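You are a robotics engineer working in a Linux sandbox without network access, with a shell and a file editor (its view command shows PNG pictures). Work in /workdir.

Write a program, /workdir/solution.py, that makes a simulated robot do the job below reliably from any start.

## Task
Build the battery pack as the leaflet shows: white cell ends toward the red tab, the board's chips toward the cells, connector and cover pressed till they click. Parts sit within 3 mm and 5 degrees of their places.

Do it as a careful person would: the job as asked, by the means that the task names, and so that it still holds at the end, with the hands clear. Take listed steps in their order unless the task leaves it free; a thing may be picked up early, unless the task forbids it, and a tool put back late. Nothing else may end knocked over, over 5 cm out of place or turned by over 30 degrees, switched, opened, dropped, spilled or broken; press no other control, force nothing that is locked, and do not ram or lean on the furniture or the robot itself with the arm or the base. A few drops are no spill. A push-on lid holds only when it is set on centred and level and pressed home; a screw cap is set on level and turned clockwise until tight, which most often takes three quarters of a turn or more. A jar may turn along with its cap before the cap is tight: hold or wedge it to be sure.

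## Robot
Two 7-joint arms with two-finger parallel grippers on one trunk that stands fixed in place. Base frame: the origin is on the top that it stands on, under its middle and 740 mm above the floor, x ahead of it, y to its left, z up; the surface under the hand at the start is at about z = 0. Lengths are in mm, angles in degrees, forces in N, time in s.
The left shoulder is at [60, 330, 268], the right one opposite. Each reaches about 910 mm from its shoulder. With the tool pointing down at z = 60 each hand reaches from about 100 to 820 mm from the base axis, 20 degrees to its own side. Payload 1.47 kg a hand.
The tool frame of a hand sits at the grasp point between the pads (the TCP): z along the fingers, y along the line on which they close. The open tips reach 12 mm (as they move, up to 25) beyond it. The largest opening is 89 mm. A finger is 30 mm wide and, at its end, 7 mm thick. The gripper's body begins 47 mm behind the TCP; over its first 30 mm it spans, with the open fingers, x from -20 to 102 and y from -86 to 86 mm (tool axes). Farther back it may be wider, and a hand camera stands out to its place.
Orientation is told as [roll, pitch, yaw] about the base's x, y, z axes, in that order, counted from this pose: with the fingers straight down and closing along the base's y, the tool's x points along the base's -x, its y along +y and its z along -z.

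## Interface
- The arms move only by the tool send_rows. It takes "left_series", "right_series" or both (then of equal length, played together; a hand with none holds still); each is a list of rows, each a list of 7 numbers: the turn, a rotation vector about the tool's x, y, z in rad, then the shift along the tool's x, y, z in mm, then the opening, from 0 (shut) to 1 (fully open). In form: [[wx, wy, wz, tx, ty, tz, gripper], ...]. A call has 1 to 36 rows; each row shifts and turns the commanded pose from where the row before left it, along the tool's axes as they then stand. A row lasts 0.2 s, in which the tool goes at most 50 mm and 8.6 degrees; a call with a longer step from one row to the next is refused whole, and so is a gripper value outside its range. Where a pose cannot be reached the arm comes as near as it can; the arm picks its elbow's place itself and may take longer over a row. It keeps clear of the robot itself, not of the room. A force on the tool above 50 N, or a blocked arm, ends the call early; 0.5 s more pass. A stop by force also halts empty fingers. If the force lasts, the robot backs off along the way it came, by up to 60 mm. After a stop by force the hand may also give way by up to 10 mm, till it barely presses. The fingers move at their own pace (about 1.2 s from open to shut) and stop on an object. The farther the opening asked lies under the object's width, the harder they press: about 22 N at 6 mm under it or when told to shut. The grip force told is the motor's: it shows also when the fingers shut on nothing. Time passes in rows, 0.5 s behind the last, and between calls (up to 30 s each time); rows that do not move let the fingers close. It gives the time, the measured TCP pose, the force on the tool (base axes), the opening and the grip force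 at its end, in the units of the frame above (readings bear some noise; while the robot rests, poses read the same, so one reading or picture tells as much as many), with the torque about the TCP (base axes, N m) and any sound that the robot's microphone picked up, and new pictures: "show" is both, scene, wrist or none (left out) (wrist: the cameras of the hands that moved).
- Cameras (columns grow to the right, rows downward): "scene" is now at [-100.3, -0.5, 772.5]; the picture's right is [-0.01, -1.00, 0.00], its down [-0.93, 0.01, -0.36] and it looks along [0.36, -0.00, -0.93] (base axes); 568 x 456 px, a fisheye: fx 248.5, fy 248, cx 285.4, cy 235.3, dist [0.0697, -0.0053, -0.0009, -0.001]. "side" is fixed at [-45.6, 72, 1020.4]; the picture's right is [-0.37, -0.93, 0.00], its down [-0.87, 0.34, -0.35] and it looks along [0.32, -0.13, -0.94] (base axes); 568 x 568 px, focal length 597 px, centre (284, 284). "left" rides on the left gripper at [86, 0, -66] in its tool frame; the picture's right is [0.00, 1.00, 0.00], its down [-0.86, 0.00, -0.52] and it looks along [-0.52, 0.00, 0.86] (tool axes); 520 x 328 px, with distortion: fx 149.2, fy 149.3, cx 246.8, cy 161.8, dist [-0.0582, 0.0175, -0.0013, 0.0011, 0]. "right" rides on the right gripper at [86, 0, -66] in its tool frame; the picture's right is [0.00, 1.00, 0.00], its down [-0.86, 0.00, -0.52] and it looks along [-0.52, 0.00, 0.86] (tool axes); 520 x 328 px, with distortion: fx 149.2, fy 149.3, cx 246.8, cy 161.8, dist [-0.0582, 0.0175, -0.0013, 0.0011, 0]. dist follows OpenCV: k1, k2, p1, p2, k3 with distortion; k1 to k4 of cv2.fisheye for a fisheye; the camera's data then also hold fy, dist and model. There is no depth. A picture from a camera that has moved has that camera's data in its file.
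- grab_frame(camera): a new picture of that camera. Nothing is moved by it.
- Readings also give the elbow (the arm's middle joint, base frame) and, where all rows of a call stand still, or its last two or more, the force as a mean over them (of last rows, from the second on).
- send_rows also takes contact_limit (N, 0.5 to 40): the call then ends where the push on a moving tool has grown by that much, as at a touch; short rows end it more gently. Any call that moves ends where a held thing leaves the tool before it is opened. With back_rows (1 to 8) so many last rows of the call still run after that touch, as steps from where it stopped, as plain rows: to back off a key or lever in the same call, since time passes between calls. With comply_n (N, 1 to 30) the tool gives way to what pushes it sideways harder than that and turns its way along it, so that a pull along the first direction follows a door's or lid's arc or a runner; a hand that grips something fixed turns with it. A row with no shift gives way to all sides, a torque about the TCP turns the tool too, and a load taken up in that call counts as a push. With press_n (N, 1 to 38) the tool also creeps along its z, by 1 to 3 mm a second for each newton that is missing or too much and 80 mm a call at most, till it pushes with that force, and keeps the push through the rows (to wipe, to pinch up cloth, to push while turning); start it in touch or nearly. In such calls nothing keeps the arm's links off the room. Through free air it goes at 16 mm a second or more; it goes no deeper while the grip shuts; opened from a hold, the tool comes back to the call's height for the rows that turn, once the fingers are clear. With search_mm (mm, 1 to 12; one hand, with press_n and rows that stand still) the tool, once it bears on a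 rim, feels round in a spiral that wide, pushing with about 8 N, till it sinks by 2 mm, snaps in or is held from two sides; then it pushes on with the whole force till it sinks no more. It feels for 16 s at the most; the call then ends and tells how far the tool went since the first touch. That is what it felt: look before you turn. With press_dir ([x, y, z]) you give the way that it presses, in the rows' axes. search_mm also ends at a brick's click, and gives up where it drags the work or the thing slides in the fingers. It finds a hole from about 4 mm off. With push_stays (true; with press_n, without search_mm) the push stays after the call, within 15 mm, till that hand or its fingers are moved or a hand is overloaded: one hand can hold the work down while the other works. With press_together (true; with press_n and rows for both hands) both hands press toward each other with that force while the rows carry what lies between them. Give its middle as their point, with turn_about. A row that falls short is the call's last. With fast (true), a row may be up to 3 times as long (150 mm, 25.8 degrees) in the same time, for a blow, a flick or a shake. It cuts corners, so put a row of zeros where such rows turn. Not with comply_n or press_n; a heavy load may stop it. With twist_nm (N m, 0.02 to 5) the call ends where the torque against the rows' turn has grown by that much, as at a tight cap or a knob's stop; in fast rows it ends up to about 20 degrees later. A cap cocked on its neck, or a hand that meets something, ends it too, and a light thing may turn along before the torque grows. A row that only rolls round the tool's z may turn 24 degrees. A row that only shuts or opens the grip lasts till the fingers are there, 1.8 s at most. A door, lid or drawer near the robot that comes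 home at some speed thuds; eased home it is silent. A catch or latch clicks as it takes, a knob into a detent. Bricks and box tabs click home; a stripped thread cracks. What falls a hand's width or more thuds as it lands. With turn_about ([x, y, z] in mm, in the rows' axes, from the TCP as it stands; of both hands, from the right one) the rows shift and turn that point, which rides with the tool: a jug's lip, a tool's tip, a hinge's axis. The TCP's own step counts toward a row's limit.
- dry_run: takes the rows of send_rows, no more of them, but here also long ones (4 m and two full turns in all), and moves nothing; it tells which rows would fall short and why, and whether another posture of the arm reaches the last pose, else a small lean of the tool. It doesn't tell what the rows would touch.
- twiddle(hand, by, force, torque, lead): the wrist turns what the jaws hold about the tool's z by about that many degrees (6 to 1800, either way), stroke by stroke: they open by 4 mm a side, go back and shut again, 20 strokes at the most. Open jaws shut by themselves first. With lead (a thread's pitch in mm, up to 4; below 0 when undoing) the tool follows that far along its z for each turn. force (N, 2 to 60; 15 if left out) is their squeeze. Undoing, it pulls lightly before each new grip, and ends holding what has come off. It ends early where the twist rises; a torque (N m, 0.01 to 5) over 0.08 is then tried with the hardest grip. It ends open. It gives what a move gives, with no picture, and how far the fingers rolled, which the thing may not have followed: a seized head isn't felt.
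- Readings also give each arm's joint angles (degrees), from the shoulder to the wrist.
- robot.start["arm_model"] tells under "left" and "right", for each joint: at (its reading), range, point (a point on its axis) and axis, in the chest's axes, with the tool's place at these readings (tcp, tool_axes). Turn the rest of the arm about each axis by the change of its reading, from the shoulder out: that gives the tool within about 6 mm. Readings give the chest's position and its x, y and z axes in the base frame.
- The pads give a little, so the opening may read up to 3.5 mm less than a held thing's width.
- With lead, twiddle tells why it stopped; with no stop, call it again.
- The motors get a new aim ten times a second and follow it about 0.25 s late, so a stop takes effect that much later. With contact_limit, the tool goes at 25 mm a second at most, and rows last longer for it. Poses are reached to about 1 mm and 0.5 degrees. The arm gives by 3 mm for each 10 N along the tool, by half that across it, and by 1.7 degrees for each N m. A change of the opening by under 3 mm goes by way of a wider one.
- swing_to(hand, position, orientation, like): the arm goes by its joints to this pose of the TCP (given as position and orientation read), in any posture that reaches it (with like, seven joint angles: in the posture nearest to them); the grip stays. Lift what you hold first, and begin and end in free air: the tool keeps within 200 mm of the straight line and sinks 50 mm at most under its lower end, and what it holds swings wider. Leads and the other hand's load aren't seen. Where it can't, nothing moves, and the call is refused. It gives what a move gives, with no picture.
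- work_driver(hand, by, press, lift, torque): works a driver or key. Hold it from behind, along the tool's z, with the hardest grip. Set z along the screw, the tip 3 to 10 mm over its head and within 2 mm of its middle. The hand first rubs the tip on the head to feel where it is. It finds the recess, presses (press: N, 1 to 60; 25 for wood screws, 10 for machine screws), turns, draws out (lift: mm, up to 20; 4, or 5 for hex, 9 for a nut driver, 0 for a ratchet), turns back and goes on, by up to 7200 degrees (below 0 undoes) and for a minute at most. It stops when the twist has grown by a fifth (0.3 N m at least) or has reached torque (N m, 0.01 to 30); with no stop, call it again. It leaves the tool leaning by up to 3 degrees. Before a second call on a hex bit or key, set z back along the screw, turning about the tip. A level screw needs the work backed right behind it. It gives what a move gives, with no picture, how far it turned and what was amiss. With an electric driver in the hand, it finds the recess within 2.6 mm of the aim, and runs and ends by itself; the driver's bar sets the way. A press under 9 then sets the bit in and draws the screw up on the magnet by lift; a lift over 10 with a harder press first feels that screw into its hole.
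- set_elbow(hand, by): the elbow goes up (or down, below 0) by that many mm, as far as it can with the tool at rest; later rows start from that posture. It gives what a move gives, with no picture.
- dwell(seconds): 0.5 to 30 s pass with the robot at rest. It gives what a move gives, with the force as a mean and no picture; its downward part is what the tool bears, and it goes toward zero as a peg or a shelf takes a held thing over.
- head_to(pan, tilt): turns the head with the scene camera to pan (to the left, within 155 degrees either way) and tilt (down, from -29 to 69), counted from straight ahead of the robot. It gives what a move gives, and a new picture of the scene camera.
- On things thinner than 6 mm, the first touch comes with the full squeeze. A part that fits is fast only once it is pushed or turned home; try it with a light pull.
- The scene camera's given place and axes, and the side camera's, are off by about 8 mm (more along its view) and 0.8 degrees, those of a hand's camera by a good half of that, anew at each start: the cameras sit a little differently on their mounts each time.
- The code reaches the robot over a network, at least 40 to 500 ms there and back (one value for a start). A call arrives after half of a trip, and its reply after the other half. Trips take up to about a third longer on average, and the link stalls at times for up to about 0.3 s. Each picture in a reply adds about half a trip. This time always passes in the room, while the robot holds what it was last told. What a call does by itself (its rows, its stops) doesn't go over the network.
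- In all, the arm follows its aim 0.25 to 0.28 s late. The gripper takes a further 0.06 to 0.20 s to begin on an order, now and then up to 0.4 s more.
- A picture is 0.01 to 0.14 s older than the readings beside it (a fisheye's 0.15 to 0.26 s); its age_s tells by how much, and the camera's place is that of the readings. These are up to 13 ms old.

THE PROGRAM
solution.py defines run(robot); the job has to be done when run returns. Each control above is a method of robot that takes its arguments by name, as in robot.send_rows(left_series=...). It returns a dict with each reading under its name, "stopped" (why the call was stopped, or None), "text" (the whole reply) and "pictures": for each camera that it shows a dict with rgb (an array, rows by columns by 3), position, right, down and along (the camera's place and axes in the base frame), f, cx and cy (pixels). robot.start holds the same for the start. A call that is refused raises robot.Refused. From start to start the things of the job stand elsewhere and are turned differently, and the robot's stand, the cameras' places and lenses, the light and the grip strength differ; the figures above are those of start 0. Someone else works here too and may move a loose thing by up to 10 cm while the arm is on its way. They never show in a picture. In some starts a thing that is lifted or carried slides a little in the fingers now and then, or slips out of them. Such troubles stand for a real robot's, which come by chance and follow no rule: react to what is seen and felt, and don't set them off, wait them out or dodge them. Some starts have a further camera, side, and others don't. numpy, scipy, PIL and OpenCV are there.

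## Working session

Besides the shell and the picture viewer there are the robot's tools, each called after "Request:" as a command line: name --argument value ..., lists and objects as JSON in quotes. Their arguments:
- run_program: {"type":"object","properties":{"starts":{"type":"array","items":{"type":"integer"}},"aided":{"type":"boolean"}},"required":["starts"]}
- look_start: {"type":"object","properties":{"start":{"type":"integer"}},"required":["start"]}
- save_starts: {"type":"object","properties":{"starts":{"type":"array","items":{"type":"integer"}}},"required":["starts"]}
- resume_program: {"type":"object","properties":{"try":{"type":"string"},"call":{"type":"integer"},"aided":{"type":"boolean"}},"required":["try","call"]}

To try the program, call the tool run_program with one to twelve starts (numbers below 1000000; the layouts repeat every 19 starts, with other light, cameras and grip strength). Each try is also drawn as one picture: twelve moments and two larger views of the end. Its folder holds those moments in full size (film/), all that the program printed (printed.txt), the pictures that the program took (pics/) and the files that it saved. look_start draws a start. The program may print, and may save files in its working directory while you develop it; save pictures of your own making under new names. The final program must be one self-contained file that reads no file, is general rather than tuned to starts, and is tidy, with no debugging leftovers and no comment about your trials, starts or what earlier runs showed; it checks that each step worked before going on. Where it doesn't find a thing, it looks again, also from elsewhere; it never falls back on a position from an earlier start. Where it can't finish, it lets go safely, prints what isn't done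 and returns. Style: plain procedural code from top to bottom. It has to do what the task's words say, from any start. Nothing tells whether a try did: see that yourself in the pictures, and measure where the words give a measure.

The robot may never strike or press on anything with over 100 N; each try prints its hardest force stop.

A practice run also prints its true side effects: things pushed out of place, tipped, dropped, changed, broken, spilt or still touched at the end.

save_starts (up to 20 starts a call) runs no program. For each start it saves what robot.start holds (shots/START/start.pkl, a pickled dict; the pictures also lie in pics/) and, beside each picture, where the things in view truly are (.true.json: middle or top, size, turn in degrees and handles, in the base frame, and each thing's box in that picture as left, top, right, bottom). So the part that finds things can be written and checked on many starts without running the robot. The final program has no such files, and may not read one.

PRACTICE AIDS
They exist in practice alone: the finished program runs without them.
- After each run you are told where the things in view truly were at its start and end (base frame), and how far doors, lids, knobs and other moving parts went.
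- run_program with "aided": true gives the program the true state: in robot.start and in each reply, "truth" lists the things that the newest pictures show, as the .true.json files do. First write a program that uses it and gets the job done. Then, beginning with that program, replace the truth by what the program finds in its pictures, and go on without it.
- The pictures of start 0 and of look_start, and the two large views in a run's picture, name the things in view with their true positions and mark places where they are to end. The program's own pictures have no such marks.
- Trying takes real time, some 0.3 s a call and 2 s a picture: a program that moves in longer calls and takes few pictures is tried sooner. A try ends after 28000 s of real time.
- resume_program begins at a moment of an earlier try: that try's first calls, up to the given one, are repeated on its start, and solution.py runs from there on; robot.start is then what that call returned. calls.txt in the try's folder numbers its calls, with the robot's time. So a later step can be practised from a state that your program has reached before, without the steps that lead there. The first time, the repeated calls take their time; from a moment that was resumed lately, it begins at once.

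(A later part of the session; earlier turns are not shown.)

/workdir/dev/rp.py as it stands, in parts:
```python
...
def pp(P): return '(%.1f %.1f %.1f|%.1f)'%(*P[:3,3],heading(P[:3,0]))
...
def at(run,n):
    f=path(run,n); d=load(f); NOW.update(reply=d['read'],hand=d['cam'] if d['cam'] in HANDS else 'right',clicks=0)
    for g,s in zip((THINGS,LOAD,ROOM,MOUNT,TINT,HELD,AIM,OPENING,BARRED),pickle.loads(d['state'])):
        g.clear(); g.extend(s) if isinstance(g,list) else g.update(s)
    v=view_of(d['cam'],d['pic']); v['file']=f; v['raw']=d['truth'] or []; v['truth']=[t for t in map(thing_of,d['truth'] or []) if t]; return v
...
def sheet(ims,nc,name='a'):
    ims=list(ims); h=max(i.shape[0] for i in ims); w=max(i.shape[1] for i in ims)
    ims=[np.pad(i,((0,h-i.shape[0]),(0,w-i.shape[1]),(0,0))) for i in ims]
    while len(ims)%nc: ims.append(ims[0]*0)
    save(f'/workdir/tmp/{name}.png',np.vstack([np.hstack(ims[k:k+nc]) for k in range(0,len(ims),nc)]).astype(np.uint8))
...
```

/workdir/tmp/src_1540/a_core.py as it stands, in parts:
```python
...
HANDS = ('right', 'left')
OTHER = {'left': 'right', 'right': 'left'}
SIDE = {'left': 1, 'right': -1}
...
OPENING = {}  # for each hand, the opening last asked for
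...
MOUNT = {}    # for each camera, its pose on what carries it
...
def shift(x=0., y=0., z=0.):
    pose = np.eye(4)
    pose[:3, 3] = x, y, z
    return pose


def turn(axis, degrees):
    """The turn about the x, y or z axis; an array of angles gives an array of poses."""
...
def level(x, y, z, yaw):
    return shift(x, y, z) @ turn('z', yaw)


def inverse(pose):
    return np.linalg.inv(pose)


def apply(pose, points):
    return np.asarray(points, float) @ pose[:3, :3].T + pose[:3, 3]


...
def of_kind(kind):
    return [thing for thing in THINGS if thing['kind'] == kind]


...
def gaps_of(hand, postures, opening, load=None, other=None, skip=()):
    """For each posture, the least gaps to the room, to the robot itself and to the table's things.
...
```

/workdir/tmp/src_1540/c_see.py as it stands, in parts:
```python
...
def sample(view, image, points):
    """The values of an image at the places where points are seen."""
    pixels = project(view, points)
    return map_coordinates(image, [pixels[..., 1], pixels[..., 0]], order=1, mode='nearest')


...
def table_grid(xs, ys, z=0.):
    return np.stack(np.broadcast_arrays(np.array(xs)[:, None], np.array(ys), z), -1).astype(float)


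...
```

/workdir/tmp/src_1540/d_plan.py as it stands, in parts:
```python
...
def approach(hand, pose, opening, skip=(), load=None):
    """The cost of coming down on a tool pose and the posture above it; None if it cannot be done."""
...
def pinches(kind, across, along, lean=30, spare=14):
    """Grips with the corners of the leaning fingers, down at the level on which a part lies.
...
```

View /workdir/tmp/a.png

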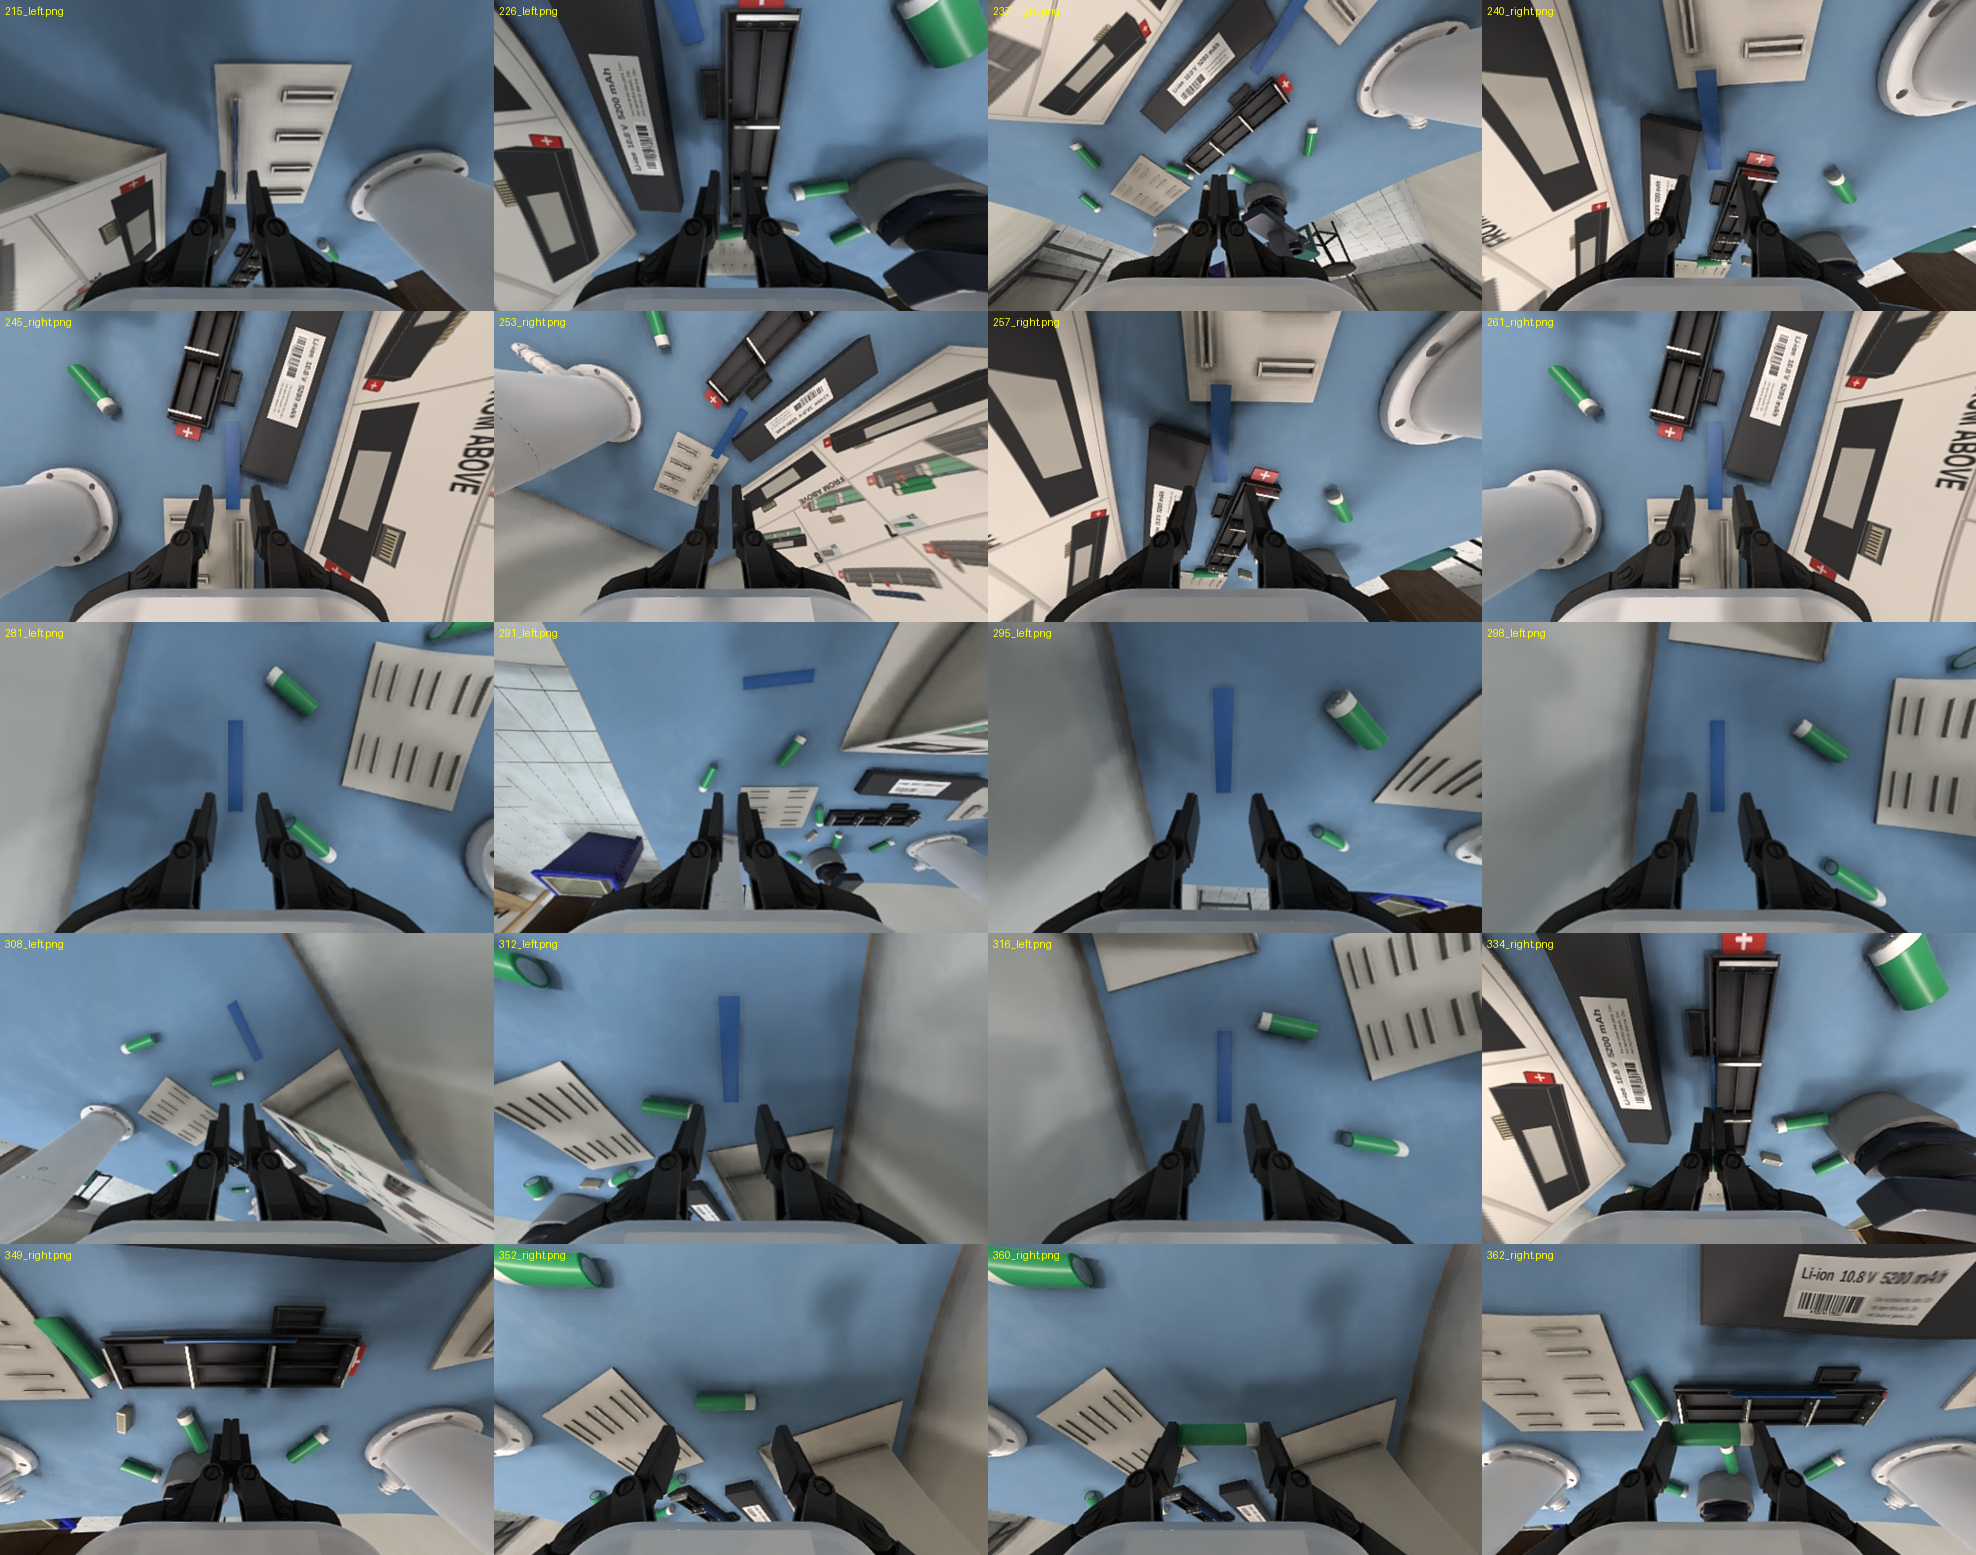

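View /workdir/tmp/b.png

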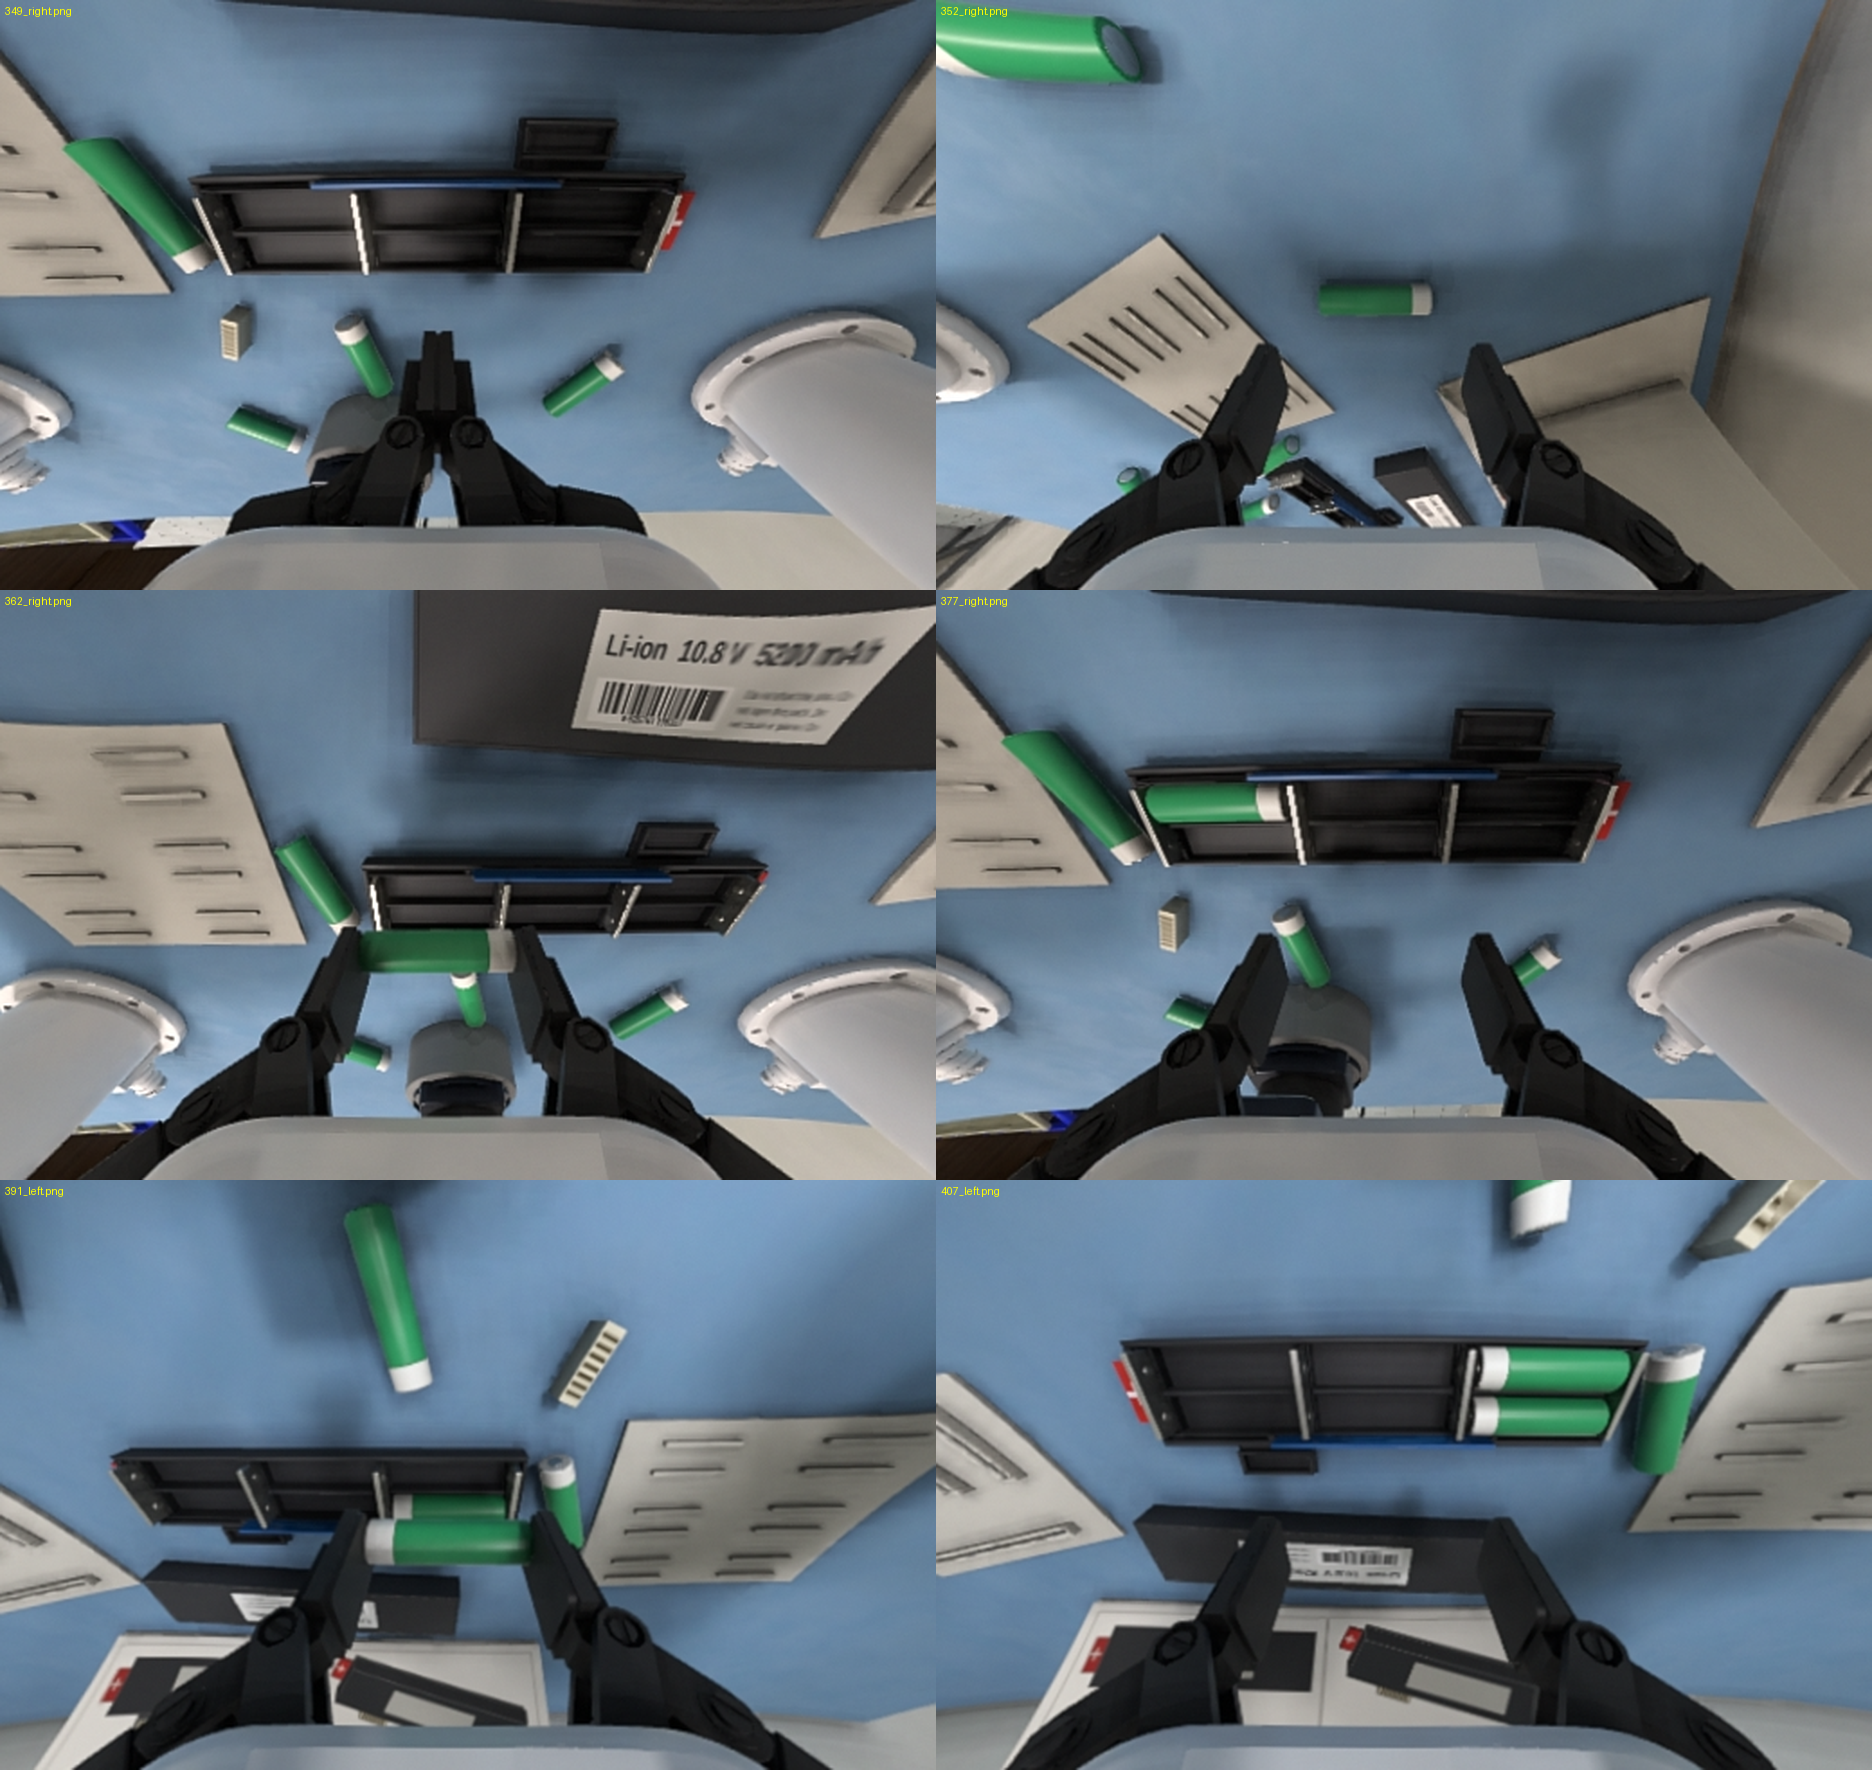

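```bash
cd /workdir/dev; grep -l "flat board.*-90)" ../runs/*/log.txt | head; grep -h -B3 "inspect board" ../runs/0[34]*/log.txt | grep -E "marks_on|inspect" | tail -40 | cut -c1-160; grep -l "inspect board" ../runs/*/log.txt
```

```text
../runs/040_start230/log.txt
../runs/040_start232/log.txt
../runs/040_start233/log.txt
../runs/040_start234/log.txt
 424.7 inspect board (391.8 -29.4 1.0|-80.0) -> [('flat board', '(393.2 -30.0 1.0|-78.0)', -90)]
 448.0 marks_on 0.268
 448.0 marks_on 0.035
 448.0 inspect board (397.3 -53.6 1.0|-80.0) -> [('flat board', '(396.8 -51.7 1.0|-81.1)', -90)]
 471.4 marks_on 0.265
 471.4 marks_on 0.041
 471.4 inspect board (398.8 -67.0 1.0|-84.0) -> [('flat board', '(398.1 -66.2 1.0|-84.0)', -90)]
 495.0 marks_on 0.288
 495.0 marks_on 0.035
 495.0 inspect board (396.0 -87.8 1.0|-88.0) -> [('flat board', '(396.9 -87.4 1.0|-88.1)', -90)]
 516.2 marks_on 0.284
 516.2 marks_on 0.035
 516.2 inspect board (401.1 -53.3 1.0|-92.0) -> [('flat board', '(401.6 -52.6 1.0|-91.5)', -90)]
 537.2 marks_on 0.282
 537.2 marks_on 0.039
 537.2 inspect board (391.3 -20.5 1.0|-80.0) -> [('flat board', '(391.1 -19.5 1.0|-80.8)', -90)]
 555.1 marks_on 0.281
 555.1 marks_on 0.035
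 555.1 inspect board (391.0 -20.5 1.0|-80.0) -> [('flat board', '(391.1 -19.2 1.0|-80.7)', -90)]
 573.3 marks_on 0.287
 573.3 marks_on 0.038
 573.3 inspect board (391.1 -20.2 1.0|-80.0) -> [('flat board', '(390.8 -19.5 1.0|-80.8)', -90)]
 597.7 marks_on 0.280
 597.7 marks_on 0.027
 597.7 inspect board (392.9 -41.1 1.0|-80.0) -> [('flat board', '(393.8 -39.7 1.0|-80.8)', -90)]
 622.9 marks_on 0.288
 622.9 marks_on 0.035
 622.9 inspect board (398.0 -73.7 1.0|-84.0) -> [('flat board', '(398.4 -71.9 1.0|-81.6)', -90)]
 647.0 marks_on 0.278
 647.0 marks_on 0.033
 647.0 inspect board (398.4 -79.0 1.0|-84.0) -> [('flat board', '(399.6 -78.4 1.0|-81.7)', -90)]
 670.7 marks_on 0.288
 670.7 marks_on 0.034
 670.7 inspect board (397.5 -93.8 1.0|-88.0) -> [('flat board', '(398.3 -93.6 1.0|-86.2)', -90)]
 695.3 marks_on 0.286
 695.3 marks_on 0.035
 695.3 inspect board (394.1 -118.5 1.0|-92.0) -> [('flat board', '(394.8 -119.1 1.0|-92.3)', -90)]
 721.2 marks_on 0.305
 721.2 marks_on 0.038
 721.2 inspect board (392.8 -139.8 1.0|-96.0) -> [('flat board', '(392.0 -140.1 1.0|-95.0)', -90)]
../runs/027_start106/log.txt
../runs/029_start112/log.txt
../runs/039_start228/log.txt
../runs/039_start232/log.txt
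../runs/040_start229/log.txt
../runs/040_start230/log.txt
../runs/040_start232/log.txt
../runs/040_start233/log.txt
../runs/040_start234/log.txt
```

```bash
cd /workdir/dev; for r in 040_start229 040_start230 040_start232 040_start233 040_start234 039_start228; do echo $r; grep -B6 "inspect board" ../runs/$r/log.txt | grep -E "marks_on|inspect|fit #" | head -8 | cut -c1-150; done; for r in 040_start229 040_start230 040_start232 040_start233 040_start234; do grep -E "meeting|SLIP|DONE 5" ../runs/$r/log.txt | cut -c1-160; done; head -c 600 <(grep -E "^(SEED|PLAN)" ../runs/040_start229/solution.py)
```

```text
040_start229
 530.3     fit #56 flat board (199.6 -40.4 1.0|44.4) d (-0.4 -0.1 0.0|0.4) [96] 22
 530.3     fit #56 flat board (199.6 -40.4 1.0|44.4) d (0.0 0.0 0.0|0.0) [96] 22
 530.3     fit #56 board (197.0 -41.6 9.0|35.0) d (-5.9 0.3 0.0|-5.0) [12] 2
 530.3 marks_on 0.035
 530.3 marks_on 0.026
 530.3 inspect board (199.8 -40.0 1.0|-136.0) -> [('flat board', '(199.6 -40.4 1.0|-135.6)', 90)]
040_start230
 365.7     fit #47 flat board (397.7 -112.6 1.0|83.8) d (-2.4 2.2 0.0|-0.2) [93] 12
 365.7     fit #47 flat board (397.6 -112.6 1.0|83.7) d (-0.0 0.0 0.0|-0.1) [96] 11
 365.7     fit #47 board (405.0 -113.4 9.0|83.4) d (-3.0 0.7 0.0|-0.6) [50] 3
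 365.7     fit #47 board (405.1 -113.4 9.0|83.5) d (0.0 -0.1 0.0|0.1) [48] 3
 365.7 marks_on 0.363
 365.7 marks_on 0.034
 365.7 inspect board (398.1 -116.4 1.0|-96.0) -> [('flat board', '(397.6 -112.6 1.0|-96.3)', -90)]
 410.6     fit #50 flat board (396.2 -121.1 1.0|83.9) d (-0.2 1.5 0.0|-0.1) [97] 12
040_start232
 421.1     fit #58 flat board (377.9 -0.3 1.0|83.7) d (-0.0 0.0 0.0|-0.0) [77] 11
 421.1     fit #58 board (385.4 -1.2 9.0|83.6) d (5.5 -0.2 0.0|-0.4) [39] 0
 421.1     fit #58 board (383.2 -11.7 9.0|98.9) d (-6.9 -4.8 0.0|10.9) [16] 3
 421.1     fit #58 board (365.9 -9.4 9.0|65.2) d (-8.2 4.9 0.0|-10.8) [19] 3
 421.1 marks_on 0.268
 421.1 marks_on 0.045
 421.1 inspect board (376.6 -0.6 1.0|-96.0) -> [('flat board', '(377.9 -0.3 1.0|-96.3)', -90)]
 447.4     fit #60 flat board (390.7 -10.0 1.0|94.0) d (2.5 -0.9 0.0|-2.0) [47] 13
040_start233
 389.3     fit #46 flat board (401.6 357.9 1.0|119.9) d (0.1 0.3 0.0|-0.1) [89] 27
 389.3     fit #46 flat board (401.6 357.9 1.0|119.9) d (-0.0 0.0 0.0|0.0) [89] 27
 389.3     fit #46 board (395.7 354.2 9.0|119.9) d (2.4 3.6 0.0|-0.1) [47] 14
 389.3 marks_on 0.288
 389.3 marks_on 0.051
 389.3 inspect board (402.0 358.0 1.0|-60.0) -> [('flat board', '(401.6 357.9 1.0|-60.1)', -90)]
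040_start234
 399.2     fit #52 flat board (391.8 -24.3 1.0|102.2) d (-0.0 -0.0 0.0|0.0) [86] 24
 399.2     fit #52 board (385.0 -25.7 9.0|102.3) d (-3.1 5.3 0.0|2.3) [43] 6
 399.2     fit #52 board (398.9 -23.3 9.0|102.5) d (-4.1 -2.5 0.0|2.5) [42] 8
 399.2     fit #52 board (382.4 -13.7 9.0|102.2) d (10.1 -1.1 0.0|-1.8) [36] 3
 399.2 marks_on 0.284
 399.2 marks_on 0.034
 399.2 inspect board (391.8 -25.7 1.0|-80.0) -> [('flat board', '(391.8 -24.3 1.0|-77.8)', -90)]
 424.7     fit #54 flat board (393.2 -30.0 1.0|102.0) d (0.0 -0.0 0.0|-0.0) [89] 21
039_start228
 474.2     fit #62 flat board (300.5 -59.7 1.0|27.4) d (-0.0 0.0 0.0|-0.6) [96] 23
 474.2     fit #62 flat board (300.5 -59.7 1.0|27.4) d (-0.0 -0.0 0.0|-0.0) [96] 22
 474.2     fit #62 board (295.5 -61.7 9.0|17.7) d (-8.1 -0.8 0.0|-6.3) [12] 2
 474.2 marks_on 0.035
 474.2 marks_on 0.049
 474.2 inspect board (300.6 -59.7 1.0|28.0) -> [('flat board', '(300.5 -59.7 1.0|27.4)', 90)]
 499.7     fit #65 flat board (299.7 -59.3 1.0|29.3) d (1.8 -0.2 0.0|1.3) [96] 23
 499.7     fit #65 flat board (299.7 -59.3 1.0|29.3) d (0.0 0.0 0.0|0.0) [96] 24
 339.8 meeting left [-66.8  76.8  85.  143.9  -2.8  32.8  88.2] [ 37.8 -37.9   1.5 162.7  58.6  26.1  11.8]
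 481.2 SLIP board (301.8 -101.5 78.0|60.6)
 543.9 meeting right [ 25.8  13.9  -6.4 115.7  50.5  80.1 -16.4] [ 27.  -25.3  -2.5 150.4  56.4  49.  -12.1]
 587.7 fill DONE 5 board
 336.7 SLIP board (383.8 -110.1 77.8|-96.6)
 391.8 SLIP board (366.3 0.9 77.2|84.9)
 522.0 meeting right [ -42.5   52.9   84.9  112.5  -12.5   68.  -140.6] [ 86.7 -61.  -73.6 161.5  -0.6  21.5  15.4]
 569.1 fill DONE 5 board
 337.9 SLIP board (258.3 -32.4 78.3|-81.7)
 407.4 meeting left [ 105.6  -54.9  -80.   150.1   -3.9   33.3 -142.3] [ 16.1 -21.4   5.4 145.2  52.6  67.  -25.5]
 205.6 meeting left [-66.5  76.7  85.1 144.   -2.7  32.5 -91.8] [ 37.8 -37.9   1.5 162.7  58.6  26.1  11.8]
 375.9 SLIP board (373.3 -31.2 77.8|120.3)
 734.7 meeting right [ -42.7   52.8   85.1  112.8  -12.4   67.9 -140.5] [ 86.7 -61.  -73.6 161.5  -0.6  21.5  15.4]
 779.8 fill DONE 5 board
SEED=2; JOLT=1; SPIN=2; PLAN={}
```

```bash
cd /workdir/dev; cat > t23.py <<'E'
from rp import *
ims=[]
for r,n,p in (('040_start233',46,level(401.6,357.9,1,-60.1)),('040_start230',47,level(397.6,-112.6,1,-96.3)),('040_start229',56,level(199.6,-40.4,1,-135.6))):
    v=at(r,n); g=apply(p,table_grid(np.arange(-62,62,.125),np.arange(15,-15,-.125),1))
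    ims.append(np.stack([sample(v,v['rgb'][...,c],g) for c in range(3)],-1).transpose(1,0,2))
sheet(ims,1)
E
python3 t23.py
```

```text
(no output)
```

View /workdir/tmp/a.png

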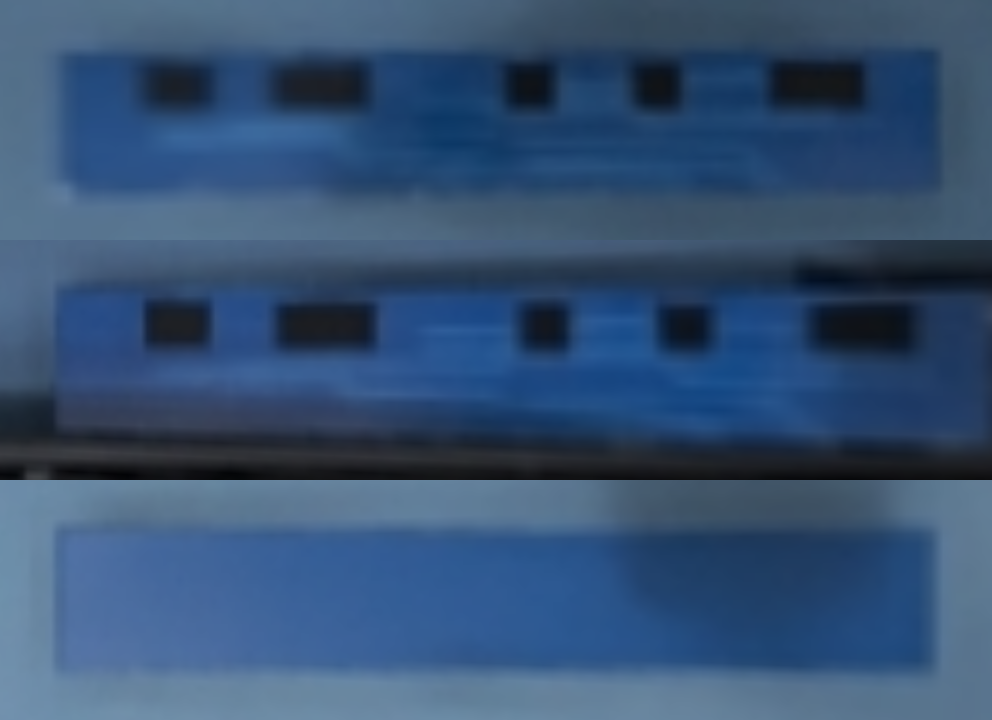

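```bash
cd /workdir/dev; cat > t24.py <<'E'
from rp import *
def showing(giver, held, load=None):
    looker, ways = OTHER[giver], []
    for x, yaw, tilt, spin in itertools.product((260, 340), (0, 30, -30), (70, 100), range(0, 360, 90)):
        part = level(x, 0, 200, yaw) @ turn('x', -SIDE[giver] * tilt) @ turn('z', spin)
        given = approach(giver, part @ inverse(held), OPENING[giver], load=load)
        for roll in range(0, 360, 90) if given and given[0]<10 else ():
            pose = part @ shift(z=-190) @ turn('z', roll) @ turn('y', 12) @ shift(*-MOUNT[looker][:3, 3])
            seen = approach(looker, pose, OPENING[looker])
            if seen and gaps_of(looker, seen[1], OPENING[looker], other=given[1]).min() > 25:
                ways.append((given[0] + seen[0], given[1], seen[1],(x,yaw,tilt,spin,roll),given[0]))
    return sorted(ways,key=lambda w:w[0])
for r,n in (('040_start229',56),('040_start233',46)):
  v=at(r,n); print([pp(t['pose']) for t in of_kind('leaflet')])
  for giver in HANDS:
    for g in pinches('flat board',0,48)[:2]:
        OPENING[giver]=10; t=time.time(); W=showing(giver,inverse(g['pose']),({'kind':'flat board'},inverse(g['pose']))); print(giver,len(W),'%.1f s'%(time.time()-t))
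        for w in W[:5]: print('   %.1f'%w[0],'%.1f'%w[4],*w[1:4])
E
python3 t24.py
```

```text
['(484.8 -104.6 0.0|0.2)']
right 42 0.6 s
   5.7 2.4 [ 43.2 -31.7   7.5 157.6  35.2  17.  140.5] [-22.8  30.2  22.5 118.8  61.  106.   34.4] (340, -30, 70, 90, 180)
   6.5 3.7 [ 30.8 -50.6  32.  163.7  53.3  29.2 141.2] [-16.   30.2   6.2 150.   62.6 106.8 -84.2] (260, -30, 70, 90, 270)
   6.6 3.7 [ 30.8 -50.6  32.  163.7  53.3  29.2 141.2] [ 11.7  49.   -4.1 106.1  67.6 124.2 108.7] (260, -30, 70, 90, 90)
   7.0 1.8 [ 32.2  -9.9  -2.4 130.1  43.7  67.3  69.5] [-73.9  51.   51.6 158.   77.1  69.7  81.4] (340, 30, 70, 90, 90)
   7.2 3.7 [ 30.8 -50.6  32.  163.7  53.3  29.2 141.2] [ 17.5  19.1 -20.8 134.2  66.3 117.1  22.4] (260, -30, 70, 90, 180)
right 43 0.6 s
   3.9 1.1 [ 59.1 -45.5  -0.6 167.6   1.7  18.   -2.8] [-16.   30.2   6.2 150.   62.6 106.8 -84.2] (260, -30, 70, 90, 270)
   4.0 1.1 [ 59.1 -45.5  -0.6 167.6   1.7  18.   -2.8] [ 11.7  49.   -4.1 106.1  67.6 124.2 108.7] (260, -30, 70, 90, 90)
   4.6 1.1 [ 59.1 -45.5  -0.6 167.6   1.7  18.   -2.8] [ 17.5  19.1 -20.8 134.2  66.3 117.1  22.4] (260, -30, 70, 90, 180)
   5.2 1.8 [ 62.2 -33.  -15.4 159.4   2.   13.4 -15.5] [-22.8  30.2  22.5 118.8  61.  106.   34.4] (340, -30, 70, 90, 180)
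   7.0 1.8 [  32.2   -9.9   -2.4  130.1   43.7   67.3 -110.5] [-73.9  51.   51.6 158.   77.1  69.7  81.4] (340, 30, 70, 90, 90)
left 38 0.6 s
   5.4 2.4 [ 43.2 -31.7   7.5 157.6  35.2  17.  140.5] [ -0.8  34.2  -6.7 137.5  69.5 116.2 -78.6] (340, 30, 70, 270, 90)
   6.5 3.4 [ 15.9  32.2  -8.  119.5  77.  111.2 111.9] [ 10.3 -32.2  -3.3 155.5  73.4  71.2  60.7] (340, 0, 100, 0, 90)
   6.6 3.7 [ 30.8 -50.6  32.  163.7  53.3  29.2 141.2] [-18.2  29.5   8.2 151.4  62.2 105.7 -84.3] (260, 30, 70, 270, 90)
   6.8 1.8 [ 32.2  -9.9  -2.4 130.1  43.7  67.3  69.5] [ 15.3  31.6 -22.8 157.  100.2 122.3  81.2] (340, -30, 70, 270, 270)
   7.2 3.7 [ 30.8 -50.6  32.  163.7  53.3  29.2 141.2] [-27.1  18.1  25.8 135.9  61.5 105.6  28.3] (260, 30, 70, 270, 180)
left 39 0.7 s
   3.9 1.1 [ 59.1 -45.5  -0.6 167.6   1.7  18.   -2.8] [-18.2  29.5   8.2 151.4  62.2 105.7 -84.3] (260, 30, 70, 270, 90)
   4.6 1.1 [ 59.1 -45.5  -0.6 167.6   1.7  18.   -2.8] [-27.1  18.1  25.8 135.9  61.5 105.6  28.3] (260, 30, 70, 270, 180)
   4.9 1.8 [ 62.2 -33.  -15.4 159.4   2.   13.4 -15.5] [ -0.8  34.2  -6.7 137.5  69.5 116.2 -78.6] (340, 30, 70, 270, 90)
   6.5 3.4 [ 15.9  32.2  -8.  119.5  77.  111.2 -68.1] [ 10.3 -32.2  -3.3 155.5  73.4  71.2  60.7] (340, 0, 100, 0, 90)
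   6.8 1.8 [  32.2   -9.9   -2.4  130.1   43.7   67.3 -110.5] [ 15.3  31.6 -22.8 157.  100.2 122.3  81.2] (340, -30, 70, 270, 270)
['(422.1 -32.5 0.0|2.4)']
right 31 0.6 s
   5.2 1.5 [ 82.  -47.2 -34.4 161.3   0.1  27.8 139.7] [-25.5  34.6  21.7 141.6  71.7 100.   95.3] (260, 0, 70, 90, 90)
   5.7 2.4 [ 43.2 -31.7   7.5 157.6  35.2  17.  140.5] [  6.5  34.8 -11.9 137.3  72.5 118.7 -79.4] (340, -30, 70, 90, 270)
   6.8 3.1 [ 26.2   1.8 -10.  139.5  67.6  86.  137.4] [-25.5  34.6  21.7 141.6  71.7 100.   95.3] (260, 0, 70, 0, 180)
   7.5 3.7 [ 30.8 -50.6  32.  163.7  53.3  29.2 141.2] [-31.7  18.4  31.6 137.6  61.6 103.3  28.1] (260, -30, 70, 90, 180)
   7.7 3.3 [ 18.   22.9  -7.2 135.6  76.3 107.5 105.5] [ 36.   -7.  -35.9 152.1  72.5  85.  125.9] (260, 0, 100, 0, 180)
right 32 0.6 s
   4.8 1.1 [ 59.1 -45.5  -0.6 167.6   1.7  18.   -2.8] [-31.7  18.4  31.6 137.6  61.6 103.3  28.1] (260, -30, 70, 90, 180)
   5.2 1.4 [ 82.  -47.2 -34.4 161.3   0.1  27.8 -40.3] [-25.5  34.6  21.7 141.6  71.7 100.   95.3] (260, 0, 70, 90, 90)
   5.2 1.8 [ 62.2 -33.  -15.4 159.4   2.   13.4 -15.5] [  6.5  34.8 -11.9 137.3  72.5 118.7 -79.4] (340, -30, 70, 90, 270)
   6.8 3.1 [ 26.2   1.8 -10.  139.5  67.6  86.  -42.6] [-25.5  34.6  21.7 141.6  71.7 100.   95.3] (260, 0, 70, 0, 180)
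   7.7 3.3 [ 18.   22.9  -7.2 135.6  76.3 107.5 -74.5] [ 36.   -7.  -35.9 152.1  72.5  85.  125.9] (260, 0, 100, 0, 180)
left 24 0.6 s
   5.0 1.5 [ 82.  -47.2 -34.4 161.3   0.1  27.8 139.7] [  6.3  34.6 -11.9 139.5  76.  117.7  90.5] (260, 0, 70, 270, 270)
   5.3 2.4 [ 43.2 -31.7   7.5 157.6  35.2  17.  140.5] [ -2.6  36.5  -5.6 135.   68.7 116.  -78.3] (340, 30, 70, 270, 90)
   6.4 3.3 [ 18.   22.9  -7.2 135.6  76.3 107.5 105.5] [  0.6  -6.   -4.9 151.4  70.7  90.7 125.3] (260, 0, 100, 0, 180)
   6.6 3.1 [ 26.2   1.8 -10.  139.5  67.6  86.  137.4] [  6.3  34.6 -11.9 139.5  76.  117.7  90.5] (260, 0, 70, 0, 180)
   6.9 3.7 [ 30.8 -50.6  32.  163.7  53.3  29.2 141.2] [  9.8  18.8 -13.9 134.3  64.3 115.5  22.6] (260, 30, 70, 270, 180)
left 25 0.6 s
   4.2 1.1 [ 59.1 -45.5  -0.6 167.6   1.7  18.   -2.8] [  9.8  18.8 -13.9 134.3  64.3 115.5  22.6] (260, 30, 70, 270, 180)
   4.8 1.8 [ 62.2 -33.  -15.4 159.4   2.   13.4 -15.5] [ -2.6  36.5  -5.6 135.   68.7 116.  -78.3] (340, 30, 70, 270, 90)
   4.9 1.4 [ 82.  -47.2 -34.4 161.3   0.1  27.8 -40.3] [  6.3  34.6 -11.9 139.5  76.  117.7  90.5] (260, 0, 70, 270, 270)
   6.4 3.3 [ 18.   22.9  -7.2 135.6  76.3 107.5 -74.5] [  0.6  -6.   -4.9 151.4  70.7  90.7 125.3] (260, 0, 100, 0, 180)
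   6.6 3.1 [ 26.2   1.8 -10.  139.5  67.6  86.  -42.6] [  6.3  34.6 -11.9 139.5  76.  117.7  90.5] (260, 0, 70, 0, 180)
```

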